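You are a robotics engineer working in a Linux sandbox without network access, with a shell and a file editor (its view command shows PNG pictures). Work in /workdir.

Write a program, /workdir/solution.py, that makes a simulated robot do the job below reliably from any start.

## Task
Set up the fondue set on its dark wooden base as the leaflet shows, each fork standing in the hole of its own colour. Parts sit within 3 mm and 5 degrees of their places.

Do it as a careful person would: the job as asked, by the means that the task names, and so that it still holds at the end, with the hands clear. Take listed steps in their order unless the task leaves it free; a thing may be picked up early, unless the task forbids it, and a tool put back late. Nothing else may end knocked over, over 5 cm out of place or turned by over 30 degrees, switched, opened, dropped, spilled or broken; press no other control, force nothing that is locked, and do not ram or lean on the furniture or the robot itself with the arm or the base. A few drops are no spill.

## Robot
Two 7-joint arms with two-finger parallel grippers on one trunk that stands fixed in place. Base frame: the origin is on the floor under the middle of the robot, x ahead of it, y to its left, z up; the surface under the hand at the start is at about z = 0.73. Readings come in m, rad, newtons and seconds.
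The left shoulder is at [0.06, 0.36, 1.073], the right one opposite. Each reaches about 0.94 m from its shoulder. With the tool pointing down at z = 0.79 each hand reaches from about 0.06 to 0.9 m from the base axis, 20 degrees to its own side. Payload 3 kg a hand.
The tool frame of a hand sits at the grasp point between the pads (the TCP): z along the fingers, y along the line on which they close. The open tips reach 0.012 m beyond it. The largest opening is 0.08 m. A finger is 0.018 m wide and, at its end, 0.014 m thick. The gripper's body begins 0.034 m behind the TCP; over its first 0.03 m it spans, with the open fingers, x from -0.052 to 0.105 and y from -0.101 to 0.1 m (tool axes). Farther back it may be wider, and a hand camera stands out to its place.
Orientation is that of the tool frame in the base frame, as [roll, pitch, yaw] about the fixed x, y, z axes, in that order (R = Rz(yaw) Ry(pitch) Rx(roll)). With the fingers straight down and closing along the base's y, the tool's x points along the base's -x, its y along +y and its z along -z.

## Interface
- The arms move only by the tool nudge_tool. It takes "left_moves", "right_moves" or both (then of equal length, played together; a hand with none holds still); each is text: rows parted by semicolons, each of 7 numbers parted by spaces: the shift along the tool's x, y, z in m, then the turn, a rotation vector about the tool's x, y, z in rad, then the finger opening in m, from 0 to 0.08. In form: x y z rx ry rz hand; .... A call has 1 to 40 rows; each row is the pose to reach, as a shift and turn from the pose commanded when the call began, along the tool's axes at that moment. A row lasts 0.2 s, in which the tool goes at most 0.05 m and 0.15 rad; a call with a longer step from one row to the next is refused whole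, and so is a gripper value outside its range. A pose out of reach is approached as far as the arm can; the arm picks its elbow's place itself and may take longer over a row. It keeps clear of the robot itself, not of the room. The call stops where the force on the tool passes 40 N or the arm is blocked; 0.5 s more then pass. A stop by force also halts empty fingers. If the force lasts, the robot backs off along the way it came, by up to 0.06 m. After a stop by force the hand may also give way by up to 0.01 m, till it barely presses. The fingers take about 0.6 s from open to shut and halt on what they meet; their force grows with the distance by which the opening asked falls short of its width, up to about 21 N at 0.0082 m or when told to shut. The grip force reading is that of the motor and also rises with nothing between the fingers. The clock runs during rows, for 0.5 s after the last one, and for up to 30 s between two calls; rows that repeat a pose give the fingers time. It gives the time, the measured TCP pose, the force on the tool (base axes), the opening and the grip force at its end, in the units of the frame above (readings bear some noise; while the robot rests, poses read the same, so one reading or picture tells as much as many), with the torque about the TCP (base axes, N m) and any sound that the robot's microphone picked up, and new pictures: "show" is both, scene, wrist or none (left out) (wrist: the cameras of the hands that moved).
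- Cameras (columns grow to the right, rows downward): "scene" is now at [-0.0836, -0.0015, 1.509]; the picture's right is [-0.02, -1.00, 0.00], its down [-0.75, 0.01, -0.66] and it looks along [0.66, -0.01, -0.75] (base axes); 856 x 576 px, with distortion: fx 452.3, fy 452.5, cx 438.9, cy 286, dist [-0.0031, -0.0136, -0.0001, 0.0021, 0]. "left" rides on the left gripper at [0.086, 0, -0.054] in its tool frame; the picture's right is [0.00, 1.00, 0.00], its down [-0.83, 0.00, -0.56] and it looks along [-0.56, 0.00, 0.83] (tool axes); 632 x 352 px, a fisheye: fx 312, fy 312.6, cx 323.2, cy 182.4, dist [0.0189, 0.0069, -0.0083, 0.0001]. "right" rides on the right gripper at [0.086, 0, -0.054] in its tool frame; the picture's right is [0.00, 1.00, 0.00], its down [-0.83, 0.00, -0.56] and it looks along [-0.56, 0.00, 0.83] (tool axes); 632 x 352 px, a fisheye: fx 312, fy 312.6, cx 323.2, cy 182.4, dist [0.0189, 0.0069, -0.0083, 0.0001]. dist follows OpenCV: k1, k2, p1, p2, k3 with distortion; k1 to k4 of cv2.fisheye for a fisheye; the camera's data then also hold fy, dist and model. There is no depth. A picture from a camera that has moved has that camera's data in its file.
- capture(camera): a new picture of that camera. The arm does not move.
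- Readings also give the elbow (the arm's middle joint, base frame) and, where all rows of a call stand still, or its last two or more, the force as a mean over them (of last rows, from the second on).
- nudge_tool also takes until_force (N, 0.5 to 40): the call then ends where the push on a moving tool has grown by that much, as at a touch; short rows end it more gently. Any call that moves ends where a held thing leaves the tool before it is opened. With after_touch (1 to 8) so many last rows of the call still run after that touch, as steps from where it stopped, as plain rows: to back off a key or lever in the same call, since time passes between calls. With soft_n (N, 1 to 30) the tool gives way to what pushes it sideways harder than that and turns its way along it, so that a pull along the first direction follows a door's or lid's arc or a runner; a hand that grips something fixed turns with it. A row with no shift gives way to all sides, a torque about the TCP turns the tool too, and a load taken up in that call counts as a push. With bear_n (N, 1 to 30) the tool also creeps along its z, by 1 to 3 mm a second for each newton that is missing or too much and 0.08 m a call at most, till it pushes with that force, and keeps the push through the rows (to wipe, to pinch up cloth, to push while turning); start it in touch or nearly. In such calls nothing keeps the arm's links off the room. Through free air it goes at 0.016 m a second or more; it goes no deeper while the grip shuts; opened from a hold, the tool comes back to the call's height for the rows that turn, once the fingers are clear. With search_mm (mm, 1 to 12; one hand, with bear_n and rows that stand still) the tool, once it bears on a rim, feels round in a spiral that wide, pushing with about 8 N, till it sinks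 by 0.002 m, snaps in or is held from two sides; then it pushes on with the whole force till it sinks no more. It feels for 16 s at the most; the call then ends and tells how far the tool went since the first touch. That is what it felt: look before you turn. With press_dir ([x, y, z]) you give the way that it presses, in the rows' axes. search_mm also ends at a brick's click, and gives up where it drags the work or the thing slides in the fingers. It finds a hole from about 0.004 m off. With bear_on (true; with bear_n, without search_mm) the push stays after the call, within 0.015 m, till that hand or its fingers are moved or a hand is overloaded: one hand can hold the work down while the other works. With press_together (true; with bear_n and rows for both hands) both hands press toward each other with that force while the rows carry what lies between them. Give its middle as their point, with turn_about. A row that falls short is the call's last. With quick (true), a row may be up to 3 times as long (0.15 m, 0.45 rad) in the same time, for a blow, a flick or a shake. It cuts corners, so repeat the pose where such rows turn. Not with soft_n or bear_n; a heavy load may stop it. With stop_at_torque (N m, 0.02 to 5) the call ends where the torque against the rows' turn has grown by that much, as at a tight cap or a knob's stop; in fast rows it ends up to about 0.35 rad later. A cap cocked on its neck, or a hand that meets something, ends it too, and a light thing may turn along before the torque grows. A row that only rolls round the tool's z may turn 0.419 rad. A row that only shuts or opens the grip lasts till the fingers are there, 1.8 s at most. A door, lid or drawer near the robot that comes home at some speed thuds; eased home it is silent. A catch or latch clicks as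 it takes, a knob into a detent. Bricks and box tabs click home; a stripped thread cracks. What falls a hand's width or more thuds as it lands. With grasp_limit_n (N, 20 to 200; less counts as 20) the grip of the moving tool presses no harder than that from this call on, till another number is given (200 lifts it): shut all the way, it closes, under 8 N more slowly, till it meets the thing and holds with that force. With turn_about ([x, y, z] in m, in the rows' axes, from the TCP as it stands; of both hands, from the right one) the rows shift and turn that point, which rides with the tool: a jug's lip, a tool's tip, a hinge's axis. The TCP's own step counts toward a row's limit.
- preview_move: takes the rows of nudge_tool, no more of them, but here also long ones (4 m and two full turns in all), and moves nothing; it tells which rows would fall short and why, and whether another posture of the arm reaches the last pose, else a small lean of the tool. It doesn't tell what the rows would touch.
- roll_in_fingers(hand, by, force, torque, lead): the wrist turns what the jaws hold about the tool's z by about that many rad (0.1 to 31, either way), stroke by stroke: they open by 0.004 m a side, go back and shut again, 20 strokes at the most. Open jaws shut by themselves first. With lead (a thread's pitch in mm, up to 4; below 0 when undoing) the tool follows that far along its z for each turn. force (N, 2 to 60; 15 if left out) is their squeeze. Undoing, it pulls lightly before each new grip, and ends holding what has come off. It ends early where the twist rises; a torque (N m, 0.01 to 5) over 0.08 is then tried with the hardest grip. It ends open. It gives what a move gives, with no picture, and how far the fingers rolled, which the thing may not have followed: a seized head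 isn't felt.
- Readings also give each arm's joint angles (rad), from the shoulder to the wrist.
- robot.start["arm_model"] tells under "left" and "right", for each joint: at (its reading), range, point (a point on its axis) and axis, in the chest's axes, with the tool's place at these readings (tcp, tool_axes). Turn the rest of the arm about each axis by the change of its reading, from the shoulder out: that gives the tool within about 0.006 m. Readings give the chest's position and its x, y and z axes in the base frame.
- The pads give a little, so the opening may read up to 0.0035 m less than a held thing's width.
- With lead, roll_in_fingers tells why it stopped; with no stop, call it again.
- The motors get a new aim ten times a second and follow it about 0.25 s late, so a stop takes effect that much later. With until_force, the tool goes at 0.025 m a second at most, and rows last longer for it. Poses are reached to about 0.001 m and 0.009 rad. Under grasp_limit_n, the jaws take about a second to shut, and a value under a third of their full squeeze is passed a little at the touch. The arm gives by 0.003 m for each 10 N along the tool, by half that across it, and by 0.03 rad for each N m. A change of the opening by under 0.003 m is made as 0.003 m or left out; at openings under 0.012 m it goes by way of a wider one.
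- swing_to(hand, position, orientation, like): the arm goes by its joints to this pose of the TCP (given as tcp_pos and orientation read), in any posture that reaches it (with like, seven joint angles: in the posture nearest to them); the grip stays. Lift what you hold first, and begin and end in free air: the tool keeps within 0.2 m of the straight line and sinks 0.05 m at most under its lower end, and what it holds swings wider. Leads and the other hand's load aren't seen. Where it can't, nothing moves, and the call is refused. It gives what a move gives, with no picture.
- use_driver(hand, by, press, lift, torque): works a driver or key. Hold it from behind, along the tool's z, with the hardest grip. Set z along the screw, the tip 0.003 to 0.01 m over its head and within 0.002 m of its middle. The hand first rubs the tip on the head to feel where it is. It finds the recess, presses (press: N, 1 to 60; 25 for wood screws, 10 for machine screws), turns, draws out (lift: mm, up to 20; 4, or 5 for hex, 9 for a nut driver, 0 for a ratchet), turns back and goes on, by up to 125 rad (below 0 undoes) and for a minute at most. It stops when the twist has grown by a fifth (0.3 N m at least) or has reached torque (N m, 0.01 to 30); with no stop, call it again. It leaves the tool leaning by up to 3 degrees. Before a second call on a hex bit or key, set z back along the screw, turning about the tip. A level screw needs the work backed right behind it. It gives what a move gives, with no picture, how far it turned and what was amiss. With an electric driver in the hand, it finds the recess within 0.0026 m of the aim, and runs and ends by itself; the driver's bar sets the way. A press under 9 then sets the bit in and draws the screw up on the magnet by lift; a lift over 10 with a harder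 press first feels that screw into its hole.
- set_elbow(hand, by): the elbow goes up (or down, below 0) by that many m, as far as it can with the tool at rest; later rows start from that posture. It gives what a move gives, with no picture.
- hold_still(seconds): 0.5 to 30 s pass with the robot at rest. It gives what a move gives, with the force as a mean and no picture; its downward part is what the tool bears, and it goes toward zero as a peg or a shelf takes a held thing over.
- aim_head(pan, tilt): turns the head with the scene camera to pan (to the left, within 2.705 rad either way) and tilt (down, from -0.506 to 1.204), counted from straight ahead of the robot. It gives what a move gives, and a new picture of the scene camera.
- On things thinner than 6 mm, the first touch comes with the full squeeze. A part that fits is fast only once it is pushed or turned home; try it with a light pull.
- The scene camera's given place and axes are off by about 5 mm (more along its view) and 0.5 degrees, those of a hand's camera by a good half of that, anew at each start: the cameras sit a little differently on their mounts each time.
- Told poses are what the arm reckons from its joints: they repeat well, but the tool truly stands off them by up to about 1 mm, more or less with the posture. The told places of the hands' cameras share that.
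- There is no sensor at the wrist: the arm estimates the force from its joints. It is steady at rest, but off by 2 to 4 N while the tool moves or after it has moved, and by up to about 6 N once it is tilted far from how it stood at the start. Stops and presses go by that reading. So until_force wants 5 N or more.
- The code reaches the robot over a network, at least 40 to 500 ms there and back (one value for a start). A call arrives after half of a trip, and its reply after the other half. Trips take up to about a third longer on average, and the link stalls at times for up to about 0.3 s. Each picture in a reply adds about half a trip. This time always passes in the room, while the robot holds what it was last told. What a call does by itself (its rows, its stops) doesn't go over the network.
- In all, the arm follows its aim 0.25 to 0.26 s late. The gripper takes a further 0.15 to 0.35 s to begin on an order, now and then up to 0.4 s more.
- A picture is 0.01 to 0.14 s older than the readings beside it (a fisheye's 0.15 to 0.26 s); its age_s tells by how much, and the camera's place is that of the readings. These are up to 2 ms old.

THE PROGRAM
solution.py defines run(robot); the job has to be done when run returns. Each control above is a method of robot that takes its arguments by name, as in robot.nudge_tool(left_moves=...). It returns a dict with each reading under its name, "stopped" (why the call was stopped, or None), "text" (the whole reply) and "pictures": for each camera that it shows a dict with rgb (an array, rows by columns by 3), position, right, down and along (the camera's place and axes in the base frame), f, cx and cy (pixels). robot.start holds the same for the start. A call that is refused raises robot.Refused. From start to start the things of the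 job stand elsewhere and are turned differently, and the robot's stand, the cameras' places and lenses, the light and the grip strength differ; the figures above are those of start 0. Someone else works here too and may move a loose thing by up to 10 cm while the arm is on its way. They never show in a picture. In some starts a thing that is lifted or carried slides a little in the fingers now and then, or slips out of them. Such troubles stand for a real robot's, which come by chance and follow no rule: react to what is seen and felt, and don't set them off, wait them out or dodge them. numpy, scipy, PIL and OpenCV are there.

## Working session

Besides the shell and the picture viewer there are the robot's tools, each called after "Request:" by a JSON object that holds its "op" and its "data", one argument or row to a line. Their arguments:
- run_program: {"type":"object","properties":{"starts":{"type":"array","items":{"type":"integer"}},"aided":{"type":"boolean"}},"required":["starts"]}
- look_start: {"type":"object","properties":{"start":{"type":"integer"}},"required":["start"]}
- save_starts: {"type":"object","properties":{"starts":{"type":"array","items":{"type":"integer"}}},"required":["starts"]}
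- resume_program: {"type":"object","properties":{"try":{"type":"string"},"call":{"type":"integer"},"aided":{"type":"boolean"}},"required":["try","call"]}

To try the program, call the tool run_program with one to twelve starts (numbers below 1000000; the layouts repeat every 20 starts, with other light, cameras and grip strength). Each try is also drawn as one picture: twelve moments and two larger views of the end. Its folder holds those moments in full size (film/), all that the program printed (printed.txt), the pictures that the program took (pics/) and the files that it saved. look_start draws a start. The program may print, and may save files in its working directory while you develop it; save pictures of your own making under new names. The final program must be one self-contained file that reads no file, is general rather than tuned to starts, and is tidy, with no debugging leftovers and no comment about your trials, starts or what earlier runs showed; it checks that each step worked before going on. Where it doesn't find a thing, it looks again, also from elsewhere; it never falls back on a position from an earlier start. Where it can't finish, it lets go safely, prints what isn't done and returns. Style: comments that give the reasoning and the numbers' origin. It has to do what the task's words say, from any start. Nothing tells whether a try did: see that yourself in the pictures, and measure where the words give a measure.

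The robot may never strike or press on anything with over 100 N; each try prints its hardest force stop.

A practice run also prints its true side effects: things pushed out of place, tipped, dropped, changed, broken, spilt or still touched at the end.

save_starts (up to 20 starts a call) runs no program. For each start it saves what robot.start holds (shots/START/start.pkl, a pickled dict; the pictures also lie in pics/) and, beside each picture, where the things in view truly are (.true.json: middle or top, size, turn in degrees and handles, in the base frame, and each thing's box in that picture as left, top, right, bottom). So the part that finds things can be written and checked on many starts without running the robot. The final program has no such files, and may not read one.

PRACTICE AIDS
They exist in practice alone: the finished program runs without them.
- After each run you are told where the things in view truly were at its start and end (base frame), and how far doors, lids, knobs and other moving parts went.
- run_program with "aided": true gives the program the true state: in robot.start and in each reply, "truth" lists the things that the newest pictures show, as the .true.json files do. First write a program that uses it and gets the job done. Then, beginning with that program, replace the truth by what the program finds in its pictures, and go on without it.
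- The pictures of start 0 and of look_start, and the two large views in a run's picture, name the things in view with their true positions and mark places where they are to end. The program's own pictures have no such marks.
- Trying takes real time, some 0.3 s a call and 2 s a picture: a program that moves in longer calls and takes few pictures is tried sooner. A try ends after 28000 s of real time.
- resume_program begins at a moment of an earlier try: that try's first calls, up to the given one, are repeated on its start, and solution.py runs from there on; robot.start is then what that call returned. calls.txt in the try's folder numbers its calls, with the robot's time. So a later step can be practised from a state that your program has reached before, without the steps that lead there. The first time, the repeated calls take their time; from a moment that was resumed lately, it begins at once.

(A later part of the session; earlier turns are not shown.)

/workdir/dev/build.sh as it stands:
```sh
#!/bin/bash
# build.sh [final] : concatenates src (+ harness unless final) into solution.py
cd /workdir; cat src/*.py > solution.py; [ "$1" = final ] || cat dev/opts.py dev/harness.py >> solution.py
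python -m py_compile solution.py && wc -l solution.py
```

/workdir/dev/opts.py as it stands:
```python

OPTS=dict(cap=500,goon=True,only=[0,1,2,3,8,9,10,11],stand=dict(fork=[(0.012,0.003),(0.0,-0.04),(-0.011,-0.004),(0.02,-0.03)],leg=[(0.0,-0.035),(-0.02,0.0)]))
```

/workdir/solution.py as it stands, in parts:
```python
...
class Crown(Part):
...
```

```bash
cd /workdir; for r in runs/051_start*; do echo == $r; grep -h "PRACTICE STAND\|LOCATE\|FOUND\|=> fork\|=> leg\|fingers met" $r/log.txt | cut -c1-200; done | head -150
```

```text
== runs/051_start1001
      fit[0] crown sup 0.81 view 1.00 p [ 559.7 -155.7  733.3] d [-0. -0. -0.] tilt 1.8 yaw 6.6 FOUND marks 0.78/76 | vs truth [ 1.9  5.  -5.8] tilt 0.0 yaw 37.0
      fit[1] ring sup 0.77 view 0.96 p [ 746.7 -526.7  738.6] d [ 0. -0.  0.] tilt 0.3 yaw -31.7 FOUND marks 0.68/60 | vs truth [ 1.7  3.3 -7.9] tilt 0.0 yaw 90.0
      fit[2] collar sup 0.90 view 0.70 p [ 588.1 -445.3  732.6] d [ 0.  0. -0.] tilt 0.2 yaw -0.0 FOUND | vs truth [ 1.1  4.7 -6.4] tilt 0.0 yaw 90.0
      fit[3] pot sup 0.70 view 0.96 p [792.2 115.4 729.6] d [ 0.  0. -0.] tilt 0.3 yaw -41.4 FOUND marks 0.73/58 | vs truth [ 7.3  4.4 -9.9] tilt 0.0 yaw 134.0
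      fit[4] cup sup 0.79 view 1.00 p [484.  178.4 733.9] d [ 0. -0.  0.] tilt 4.3 yaw 0.0 FOUND | vs truth [-2.3  3.9 -1.2] tilt 10.0 yaw -177.0
PRACTICE STAND
      fit[64] leg sup 0.91 view 1.00 p [ 596.9 -249.5  737.6] d [-0.  0. -0.] tilt 0.0 yaw 90.0 LOCATE True first 0.87 dihedral 75 | vs truth [-1.1  0.5 -0.9] tilt 0.0 yaw 91.0
   => leg off [-0.5  0.4 -0. ] tilt 0.6 yaw -7.5 misfit 0.21
PRACTICE STAND
      fit[78] leg sup 0.97 view 1.00 p [ 560.7 -314.3  750.3] d [-0.  0. -0.] tilt 0.2 yaw 90.0 FOUND | vs truth [-1.1  0.7 -0.2] tilt 0.0 yaw 90.0
      fit[82] leg sup 0.88 view 0.78 p [ 561.2 -314.1  749.8] d [0. 0. 0.] tilt 0.0 yaw 90.0 LOCATE True first 0.96 dihedral 75 | vs truth [-0.8  0.9 -0.7] tilt 0.0 yaw 90.0
   => leg off [-0.9  0.5 -0.1] tilt 0.7 yaw -45.0 misfit 0.33
PRACTICE STAND
      fit[97] fork sup 0.87 view 0.83 p [571.2 166.1 767.3] d [-0.  0. -0.] tilt 0.2 yaw 90.0 LOCATE True first 0.95 dihedral 76 marks 1.00/32 | vs truth [ 0.5  0.  -1.7] tilt 0.0 yaw 90.0
   => fork off [-0.2 -0.2  0. ] tilt 0.1 yaw -179.9 misfit 0.1
PRACTICE STAND
      fit[118] fork sup 0.77 view 0.83 p [612.9  28.5 737.4] d [0. 0. 0.] tilt 0.3 yaw 90.0 LOCATE True first 0.99 dihedral 75 marks 0.91/32 | vs truth [-1.   0.  -1.6] tilt 0.0 yaw 90.0
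   => fork off [0.8 0.1 0. ] tilt 0.5 yaw -90.0 misfit 18.0
   => fork off [ 0.1 -0.2  0. ] tilt 0.3 yaw -0.1 misfit 0.06
PRACTICE STAND
fork: the fingers met something on the way to the fork
      fit[158] fork sup 0.91 view 1.00 p [576.4 185.2 770.2] d [ 0. -0. -0.] tilt 0.3 yaw 90.0 FOUND marks 1.00/32 | vs truth [-1.1 -0.2  1.2] tilt 0.0 yaw 90.0
      fit[160] fork sup 0.99 view 0.81 p [576.3 185.4 767.5] d [0. 0. 0.] tilt 0.2 yaw 90.0 LOCATE True first 0.95 dihedral 65 marks 1.00/30 | vs truth [-1.3  0.5 -1.5] tilt 0.0 yaw 90.0
   => fork off [ 0.1 -0.1  0. ] tilt 0.3 yaw -180.0 misfit 0.07
PRACTICE STAND
      fit[181] fork sup 0.94 view 0.84 p [602.7   6.3 737.4] d [-0.  0.  0.] tilt 0.7 yaw 90.0 LOCATE True first 0.90 dihedral 74 marks 0.97/32 | vs truth [-1.3  1.  -1.6] tilt 1.0 yaw 90.0
   => fork off [-0.7 -0.4 -0.1] tilt 0.3 yaw -179.9 misfit 0.29
      fit[194] fork sup 0.84 view 1.00 p [581.2  52.1 789.7] d [-0. -0.  0.] tilt 105.5 yaw -155.5 FOUND marks 1.00/32 | vs truth [-32.   26.4 -72.3] tilt 0.0 yaw 90.0
      fit[196] fork sup 0.87 view 0.72 p [575.6  69.3 738. ] d [-0.  0. -0.] tilt 0.3 yaw 90.1 FOUND marks 0.89/32 | vs truth [ 0.9  0.6 -1. ] tilt 0.0 yaw 90.0
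      fit[201] fork sup 0.88 view 1.00 p [581.3  97.7 784.5] d [-0. -0. -0.] tilt 103.0 yaw -150.5 FOUND marks 0.85/28 | vs truth [-40.2  68.9 -73.3] tilt 0.0 yaw 90.0
      fit[203] fork sup 0.89 view 0.57 p [575.5 112.8 738.4] d [ 0.  0. -0.] tilt 0.3 yaw 90.0 FOUND marks 0.80/18 | vs truth [ 0.6  2.2 -0.6] tilt 0.0 yaw 90.0
== runs/051_start604
      fit[0] ring sup 0.83 view 0.97 p [557.8 383.9 738.6] d [-0.  0. -0.] tilt 0.2 yaw 29.1 FOUND marks 0.77/60 | vs truth [ 2.8  3.9 -7.9] tilt 0.0 yaw -90.0
      fit[1] collar sup 0.83 view 1.00 p [715.7 304.4 732.4] d [0. 0. 0.] tilt 1.5 yaw -0.0 FOUND | vs truth [ 2.9  4.7 -6.6] tilt 0.0 yaw -90.0
      fit[2] pot sup 0.88 view 1.00 p [ 489.8 -257.9  730.3] d [-0. -0.  0.] tilt 0.8 yaw 6.1 FOUND marks 1.00/72 | vs truth [ 5.7  1.6 -9.2] tilt 0.0 yaw -173.0
      fit[3] cup sup 0.57 view 1.00 p [714.9  42.7 733.1] d [ 0. -0.  0.] tilt 2.9 yaw -0.0 FOUND | vs truth [ 2.8  2.9 -5.9] tilt 0.0 yaw -103.0
      fit[9] crown sup 0.62 view 1.00 p [ 802.7 -123.8  741. ] d [ 0. -0.  0.] tilt 6.2 yaw -11.4 FOUND marks 0.77/72 | vs truth [-5.1 -0.1  5.9] tilt 13.0 yaw 44.0
PRACTICE STAND
      fit[31] fork sup 0.73 view 0.82 p [ 752.9 -146.1  739.7] d [0. 0. 0.] tilt 0.1 yaw 90.0 FOUND marks 0.68/32 | vs truth [ 22.9   3.1 -29.3] tilt 1.0 yaw -90.0
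fork: the fingers met something on the way to the fork
fork: the fingers met something on the way to the fork
      fit[38] fork sup 0.81 view 0.57 p [ 729.5 -149.4  767.9] d [ 0. -0. -0.] tilt 0.3 yaw 90.0 LOCATE True first 0.90 dihedral 64 marks 0.89/18 | vs truth [ 0.4 -0.9 -1.1] tilt 0.0 yaw -90.0
   => fork off [ 0.3 -0.1 -0. ] tilt 0.2 yaw 90.0 misfit 18.0
   => fork off [-0.6 -0.1  0.1] tilt 0.3 yaw -179.9 misfit 0.2
PRACTICE STAND
      fit[68] fork sup 0.97 view 0.83 p [ 687.6 -179.2  738.7] d [0. 0. 0.] tilt 0.3 yaw 90.0 LOCATE True first 0.83 dihedral 75 marks 1.00/32 | vs truth [ 1.4 -0.8 -0.3] tilt 0.0 yaw -90.0
   => fork off [ 0.6 -0.1  0. ] tilt 0.0 yaw 90.0 misfit 18.0
   => fork off [-0.4 -0.3 -0. ] tilt 0.5 yaw 179.9 misfit 0.17
   => fork off [ 0.1 -1.  -0.1] tilt 0.8 yaw 180.0 misfit 0.34
   => fork off [-0.2  0.3  0. ] tilt 0.3 yaw -180.0 misfit 0.13
PRACTICE STAND
      fit[129] leg sup 0.75 view 1.00 p [701.   95.6 740.1] d [-0.  0.  0.] tilt 0.9 yaw 90.0 LOCATE True first 0.94 dihedral 77 | vs truth [-0.6 -1.1  1.6] tilt 0.0 yaw -90.0
   => leg off [-0.3 -0.3 -0.3] tilt 1.0 yaw 127.5 misfit 0.21
PRACTICE STAND
      fit[146] leg sup 0.72 view 0.64 p [738.4 162.9 751.9] d [-0.  0. -0.] tilt 1.8 yaw 90.0 LOCATE True first 0.92 dihedral 78 | vs truth [ 1.2 -1.6  1.4] tilt 0.0 yaw -91.0
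   => leg off [-0.4 -0.2 -0.1] tilt 0.3 yaw -127.5 misfit 0.16
PRACTICE STAND
      fit[163] fork sup 0.80 view 0.74 p [ 741.8 -335.7  739.7] d [ 0. -0.  0.] tilt 0.1 yaw 90.0 FOUND marks 0.97/32 | vs truth [ 21.8  -0.8 -29.3] tilt 0.0 yaw -90.0
      fit[165] fork sup 0.95 view 0.84 p [ 720.5 -336.8  767.9] d [-0. -0. -0.] tilt 0.4 yaw 90.0 LOCATE True first 0.88 dihedral 61 marks 1.00/32 | vs truth [ 0.1 -1.2 -1.1] tilt 0.0 yaw -90.0
   => fork off [ 0.8  0.2 -0. ] tilt 0.3 yaw -0.2 misfit 0.29
   => fork off [-0.4 -0.4 -0. ] tilt 0.3 yaw 180.0 misfit 0.18
PRACTICE STAND
      fit[194] fork sup 1.00 view 0.83 p [ 694.  -325.7  738.1] d [-0.  0. -0.] tilt 0.8 yaw 90.0 LOCATE True first 0.97 dihedral 73 marks 1.00/32 | vs truth [-0.7 -1.3 -0.9] tilt 1.0 yaw -90.0
   => fork off [ 0.1 -0.1 -0.1] tilt 0.4 yaw 90.0 misfit 18.0
   => fork off [ 0.1 -0.6  0. ] tilt 0.5 yaw 179.9 misfit 0.21
      fit[220] fork sup 0.92 view 1.00 p [ 617.  -114.5  738.8] d [-0. -0. -0.] tilt 0.9 yaw 90.0 FOUND marks 0.94/32 | vs truth [-1.2 -1.2 -0.2] tilt 2.0 yaw -87.0
      fit[228] fork sup 0.95 view 0.84 p [ 616.9 -113.4  738.5] d [ 0. -0. -0.] tilt 1.4 yaw 90.0 LOCATE True first 0.86 dihedral 29 marks 0.94/32 | vs truth [ 0.2 -0.8 -0.5] tilt 2.0 yaw -87.0
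   => fork off [-1.  -0.1 -0.1] tilt 0.5 yaw -90.0 misfit 18.0
   => fork off [-0.8  0.3 -0.1] tilt 0.1 yaw -180.0 misfit 0.28
      fit[252] fork sup 0.83 view 0.72 p [ 723.1 -135.2  739.7] d [-0.  0. -0.] tilt 0.3 yaw -90.1 FOUND marks 0.77/32 | vs truth [-2.3 -0.1  0.7] tilt 0.0 yaw 90.0
      fit[262] fork sup 0.85 view 1.00 p [ 718.  -250.5  783.6] d [-0.  0. -0.] tilt 102.5 yaw 30.1 FOUND marks 0.87/28 | vs truth [ 40.4 -71.5 -73.4] tilt 0.0 yaw -90.0
      fit[264] fork sup 0.57 view 0.76 p [ 748.8 -211.8  752.5] d [-0.  0.  0.] tilt 95.2 yaw 154.0 FOUND marks 1.00/18 | vs truth [ 65.8  10.2 -92.2] tilt 0.0 yaw 90.0
      fit[265] fork sup 0.14 view 1.00 p [ 724.  -265.1  775.7] d [-0.  0.  0.] tilt 85.9 yaw 153.4 LOCATE False first 0.57 dihedral 31 marks 0.07/32 NOSHOW | vs truth [ 42.  -43.4 -53.4] tilt 0.0 yaw
      fit[267] fork sup 0.94 view 0.72 p [ 723.3 -262.4  740.1] d [-0.  0. -0.] tilt 0.4 yaw -90.1 FOUND marks 0.87/32 | vs truth [-1.7 -0.7  1.1] tilt 0.0 yaw -89.0
== runs/051_start612
      fit[0] crown sup 0.55 view 1.00 p [452.1 115.5 740.5] d [ 0. -0. -0.] tilt 2.3 yaw -4.1 FOUND marks 0.80/85 | vs truth [1.7 9.6 4.5] tilt 17.0 yaw -153.0
      fit[1] ring sup 0.72 view 0.96 p [ 706.9 -368.8  746.3] d [ 0.  0. -0.] tilt 0.2 yaw -30.1 FOUND marks 0.72/60 | vs truth [11.9 11.2 -0.2] tilt 0.0 yaw 90.0
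      fit[2] collar sup 0.84 view 0.85 p [ 547.7 -290.4  739.5] d [ 0. -0.  0.] tilt 1.3 yaw 0.0 FOUND | vs truth [10.7  9.4  0.5] tilt 0.0 yaw 90.0
      fit[3] pot sup 0.81 view 0.97 p [679.1 343.9 738.2] d [0. 0. 0.] tilt 1.7 yaw -18.4 FOUND marks 0.86/63 | vs truth [ 9.4 16.  -1.3] tilt 0.0 yaw -20.0
      fit[4] cup sup 0.71 view 1.00 p [475.2 222.1 739.9] d [0. 0. 0.] tilt 2.0 yaw -0.0 FOUND | vs truth [ 8.7 11.7  0.9] tilt 0.0 yaw 140.0
PRACTICE STAND
      fit[42] leg sup 0.97 view 1.00 p [ 548.1 -102.   739.4] d [-0.  0. -0.] tilt 0.1 yaw 90.0 LOCATE True first 0.88 dihedral 75 | vs truth [ 0.  -1.   0.9] tilt 0.0 yaw 90.0
   => leg off [-0.5  0.8 -0. ] tilt 1.0 yaw -0.0 misfit 0.32
PRACTICE STAND
      fit[56] leg sup 0.79 view 1.00 p [ 442.3 -221.4  748.2] d [-0. -0.  0.] tilt 90.0 yaw 142.2 FOUND | vs truth [-0.1 -1.   2.3] tilt 90.0 yaw 142.0
      fit[60] leg sup 0.71 view 0.96 p [ 442.5 -220.7  746.7] d [-0. -0.  0.] tilt 90.2 yaw 142.4 LOCATE True first 0.87 dihedral 42 | vs truth [ 0.1 -0.2  0.5] tilt 90.0 yaw 142.0
      fit[63] leg sup 0.96 view 1.00 p [ 441.9 -223.6  750.6] d [-0. -0. -0.] tilt 93.3 yaw 143.0 FOUND | vs truth [-1.  -2.9  2.1] tilt 90.0 yaw 142.0
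      fit[65] leg sup 0.75 view 0.97 p [ 442.1 -221.4  746.6] d [-0. -0. -0.] tilt 89.5 yaw 142.4 LOCATE True first 0.91 dihedral 43 | vs truth [-0.3 -0.9  0.9] tilt 90.0 yaw 142.0
      fit[68] leg sup 0.84 view 0.97 p [ 440.8 -223.6  748. ] d [-0. -0. -0.] tilt 90.4 yaw 142.1 FOUND | vs truth [-1.5 -3.3  1.7] tilt 90.0 yaw 142.0
      fit[70] leg sup 0.76 view 0.95 p [ 442.2 -220.9  747. ] d [-0. -0. -0.] tilt 90.5 yaw 142.4 LOCATE True first 0.85 dihedral 43 | vs truth [-0.3 -0.4  0.7] tilt 90.0 yaw 142.0
      fit[73] leg sup 0.97 view 1.00 p [ 442.4 -223.6  751.4] d [-0.  0. -0.] tilt 93.4 yaw 143.0 FOUND | vs truth [-0.4 -3.   2.8] tilt 90.0 yaw 142.0
      fit[75] leg sup 0.75 view 0.96 p [ 442.4 -220.9  746.7] d [-0. -0.  0.] tilt 90.1 yaw 142.3 LOCATE True first 0.91 dihedral 43 | vs truth [-0.  -0.5  0.6] tilt 90.0 yaw 142.0
      fit[78] leg sup 0.96 view 1.00 p [ 442.2 -223.5  750.7] d [-0. -0. -0.] tilt 93.2 yaw 143.0 FOUND | vs truth [-0.7 -2.8  2.3] tilt 90.0 yaw 142.0
      fit[80] leg sup 0.74 view 0.97 p [ 442.4 -221.   747. ] d [-0. -0.  0.] tilt 90.0 yaw 142.3 LOCATE True first 0.91 dihedral 43 | vs truth [-0.  -0.6  1. ] tilt 90.0 yaw 142.0
      fit[83] leg sup 0.95 view 0.97 p [ 441.3 -222.9  747.9] d [-0. -0. -0.] tilt 91.1 yaw 142.2 FOUND | vs truth [-1.  -2.5  1. ] tilt 90.0 yaw 142.0
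      fit[85] leg sup 0.70 view 0.97 p [ 442.6 -220.8  746.6] d [-0. -0.  0.] tilt 90.0 yaw 142.3 LOCATE True first 0.94 dihedral 43 | vs truth [ 0.2 -0.4  0.6] tilt 90.0 yaw 142.0
      fit[88] leg sup 0.94 view 0.97 p [ 441.6 -222.3  746.9] d [-0. -0. -0.] tilt 90.6 yaw 142.2 FOUND | vs truth [-0.8 -1.9  0.4] tilt 90.0 yaw 142.0
      fit[90] leg sup 0.77 view 0.97 p [ 442.3 -221.2  746.8] d [-0. -0.  0.] tilt 90.2 yaw 142.3 LOCATE True first 0.90 dihedral 43 | vs truth [-0.2 -0.7  0.7] tilt 90.0 yaw 142.0
PRACTICE STAND
      fit[98] fork sup 0.63 view 0.87 p [521.5 313.4 769.1] d [-0.  0.  0.] tilt 0.1 yaw 90.0 FOUND marks 0.66/32 | vs truth [-0.4 -0.8  0.1] tilt 0.0 yaw 90.0
fork: the fingers met something on the way to the fork
      fit[100] fork sup 0.95 view 0.84 p [521.2 312.5 768.4] d [-0.  0. -0.] tilt 0.2 yaw 90.0 LOCATE True first 0.77 dihedral 76 marks 1.00/32 | vs truth [-0.5 -1.1 -0.6] tilt 0.0 yaw 90.0
   => fork off [-0.1 -0.2  0.1] tilt 0.0 yaw 179.7 misfit 0.07
PRACTICE STAND
      fit[117] fork sup 0.99 view 0.84 p [564.7 176.8 738.2] d [-0.  0. -0.] tilt 0.7 yaw 90.0 LOCATE True first 0.96 dihedral 74 marks 1.00/32 | vs truth [-0.5 -1.3 -0.8] tilt 1.0 yaw 90.0
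   => fork off [0.4 0.5 0. ] tilt 0.5 yaw 180.0 misfit 0.21
PRACTICE STAND
      fit[136] fork sup 0.96 view 1.00 p [528.9 333.9 768.1] d [ 0.  0. -0.] tilt 0.2 yaw 90.0 FOUND marks 0.97/32 | vs truth [ 0.2 -1.  -0.9] tilt 0.0 yaw 90.0
      fit[138] fork sup 0.92 view 0.80 p [529.  333.1 757.7] d [0. 0. 0.] tilt 0.4 yaw 90.0 LOCATE True first 0.76 dihedral 76 marks 1.00/32 | vs truth [  0.4  -1.4 -11.3] tilt 0.0 yaw 90.0
   => fork off [ 0.5 -0.4  0. ] tilt 0.1 yaw -0.0 misfit 0.21
PRACTICE STAND
      fit[167] fork sup 0.97 view 0.84 p [553.7 154.8 737.1] d [-0.  0.  0.] tilt 0.2 yaw 90.0 LOCATE True first 0.90 dihedral 73 marks 0.96/32 | vs truth [-0.3 -0.8 -1.9] tilt 0.0 yaw 90.0
   => fork off [ 0.5 -0.1 -0. ] tilt 0.3 yaw 90.0 misfit 18.0
   => fork off [ 0.1 -0.1  0. ] tilt 0.3 yaw 0.2 misfit 0.06
      fit[193] fork sup 1.00 view 0.70 p [524.6 218.5 740. ] d [-0. -0. -0.] tilt 0.0 yaw 90.0 FOUND marks 1.00/32 | vs truth [-0.4 -0.6  1. ] tilt 0.0 yaw 90.0
      fit[199] fork sup 0.97 view 0.71 p [523.4 260.3 739.8] d [-0.  0. -0.] tilt 0.3 yaw 89.9 FOUND marks 0.97/28 | vs truth [-2.1 -0.8  0.8] tilt 0.0 yaw 90.0
== runs/051_start628
      fit[0] crown sup 0.65 view 1.00 p [549.2 141.6 736.5] d [-0.  0.  0.] tilt 3.2 yaw -11.8 FOUND marks 0.74/79 | vs truth [-5.5 -7.3 -1.5] tilt 21.0 yaw -169.0
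      fit[1] ring sup 0.81 view 0.96 p [ 796.9 -438.9  741.8] d [ 0. -0. -0.] tilt 0.4 yaw -30.4 FOUND marks 0.73/60 | vs truth [ 1.9 -8.8 -4.7] tilt 0.0 yaw 90.0
      fit[2] collar sup 0.76 view 0.56 p [ 637.1 -357.3  735.2] d [-0. -0. -0.] tilt 1.3 yaw 0.0 FOUND | vs truth [-0.2 -7.2 -3.8] tilt 0.0 yaw 90.0
      fit[3] pot sup 0.76 view 0.88 p [756.  267.8 735.6] d [-0. -0. -0.] tilt 1.3 yaw 7.7 FOUND marks 1.00/71 | vs truth [ 0.5 -9.4 -3.9] tilt 0.0 yaw -171.0
      fit[4] cup sup 0.62 view 1.00 p [520.3 -14.1 736.4] d [ 0. -0.  0.] tilt 1.6 yaw 0.0 FOUND | vs truth [-9.2 -6.2  6.4] tilt 0.0 yaw -167.0
PRACTICE STAND
      fit[44] leg sup 0.92 view 1.00 p [ 651.4 -149.9  736.7] d [0. 0. 0.] tilt 0.2 yaw 90.0 LOCATE True first 0.84 dihedral 75 | vs truth [ 1.3  0.1 -1.8] tilt 0.0 yaw 91.0
   => leg off [ 0.3 -1.   0.1] tilt 0.7 yaw 172.5 misfit 0.35
PRACTICE STAND
      fit[60] leg sup 0.68 view 0.61 p [ 554.2 -232.8  737.3] d [-0.  0.  0.] tilt 89.9 yaw -179.9 FOUND | vs truth [-59.9  24.7 -56.6] tilt 0.0 yaw 90.0
      fit[64] leg sup 0.91 view 1.00 p [ 615.6 -214.1  750.3] d [ 0. -0.  0.] tilt 0.4 yaw 90.0 FOUND | vs truth [ 1.3 -0.2 -0.2] tilt 0.0 yaw 90.0
      fit[65] leg sup 0.65 view 1.00 p [ 614.9 -214.4  748.7] d [-0. -0.  0.] tilt 0.5 yaw 90.0 LOCATE True first 0.89 dihedral 77 | vs truth [ 0.5 -0.6 -1.8] tilt 0.0 yaw 90.0
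   => leg off [-0.2  0.5 -0. ] tilt 0.4 yaw -37.5 misfit 0.18
PRACTICE STAND
      fit[79] fork sup 0.89 view 1.00 p [621.7 264.2 768.3] d [-0.  0. -0.] tilt 0.4 yaw 90.0 FOUND marks 0.97/32 | vs truth [-0.8 -1.2 -0.7] tilt 1.0 yaw 90.0
      fit[81] fork sup 0.54 view 0.40 p [630.9 261.8 756.2] d [-0.  0. -0.] tilt 2.4 yaw 90.0 LOCATE True first 0.70 dihedral 83 marks 0.94/16 NOSHOW | vs truth [  4.   -2.2 -12.9] tilt 1.0 yaw 90.0
      fit[83] fork sup 0.95 view 0.73 p [633.6 260.7 737.6] d [-0. -0. -0.] tilt 0.1 yaw 90.0 FOUND marks 0.95/32 | vs truth [ 10.5  -4.4 -31.4] tilt 1.0 yaw 90.0
      fit[85] fork sup 0.91 view 1.00 p [621.8 264.3 769.8] d [0. 0. 0.] tilt 0.8 yaw 90.0 LOCATE True first 0.92 dihedral 89 marks 0.84/32 | vs truth [-0.1 -1.4  0.7] tilt 1.0 yaw 90.0
   => fork off [253.7 100.2   0. ] tilt 0.2 yaw 90.0 misfit 90.94
   => fork off [0. 0. 0.] tilt 0.0 yaw -180.0 misfit inf
      fit[105] fork sup 0.97 view 0.73 p [ 825.8 -228.6  747.7] d [-0.  0.  0.] tilt 0.6 yaw -90.2 FOUND marks 0.97/38 | vs truth [-0.5 -0.9 -1.3] tilt 0.0 yaw 90.0
   => fork off [ 0.1 -0.   0. ] tilt 0.5 yaw -180.0 misfit 0.09
PRACTICE STAND
      fit[116] fork sup 0.50 view 0.82 p [666.8 127.7 730.1] d [ 0. -0. -0.] tilt 2.3 yaw 90.0 LOCATE True first 0.95 dihedral 78 marks 0.59/32 NOSHOW | vs truth [-0.4 -1.4 -9. ] tilt 0.0 yaw 90.0
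   => fork off [0. 0. 0.] tilt 0.0 yaw -180.0 misfit inf
      fit[133] fork sup 0.85 view 0.71 p [ 778.2 -228.4  748. ] d [-0.  0.  0.] tilt 0.5 yaw -90.1 FOUND marks 0.91/32 | vs truth [ 0.9 -0.7 -1. ] tilt 0.0 yaw 86.0
   => fork off [ 1.1 -0.5  0. ] tilt 0.3 yaw -180.0 misfit 0.39
PRACTICE STAND
      fit[141] fork sup 0.81 view 1.00 p [632.9 283.  766.8] d [0. 0. 0.] tilt 0.9 yaw 90.0 FOUND marks 0.86/32 | vs truth [ 1.7 -1.5 -2.2] tilt 1.0 yaw 90.0
      fit[147] fork sup 0.92 view 0.87 p [629.5 283.5 769.6] d [-0. -0.  0.] tilt 0.9 yaw 90.0 LOCATE True first 0.68 dihedral 66 marks 0.95/20 | vs truth [-1.2 -1.1  0.5] tilt 1.0 yaw 90.0
   => fork off [354.7 102.1 -10. ] tilt 0.3 yaw 90.0 misfit 123.08
   => fork off [0.5 0.8 0. ] tilt 0.3 yaw -180.0 misfit 0.3
```

```bash
cd /workdir; dev/build.sh final; awk 'length>105' solution.py | head; cp solution.py solution_final_v2.py
```

```text
2686 solution.py
```

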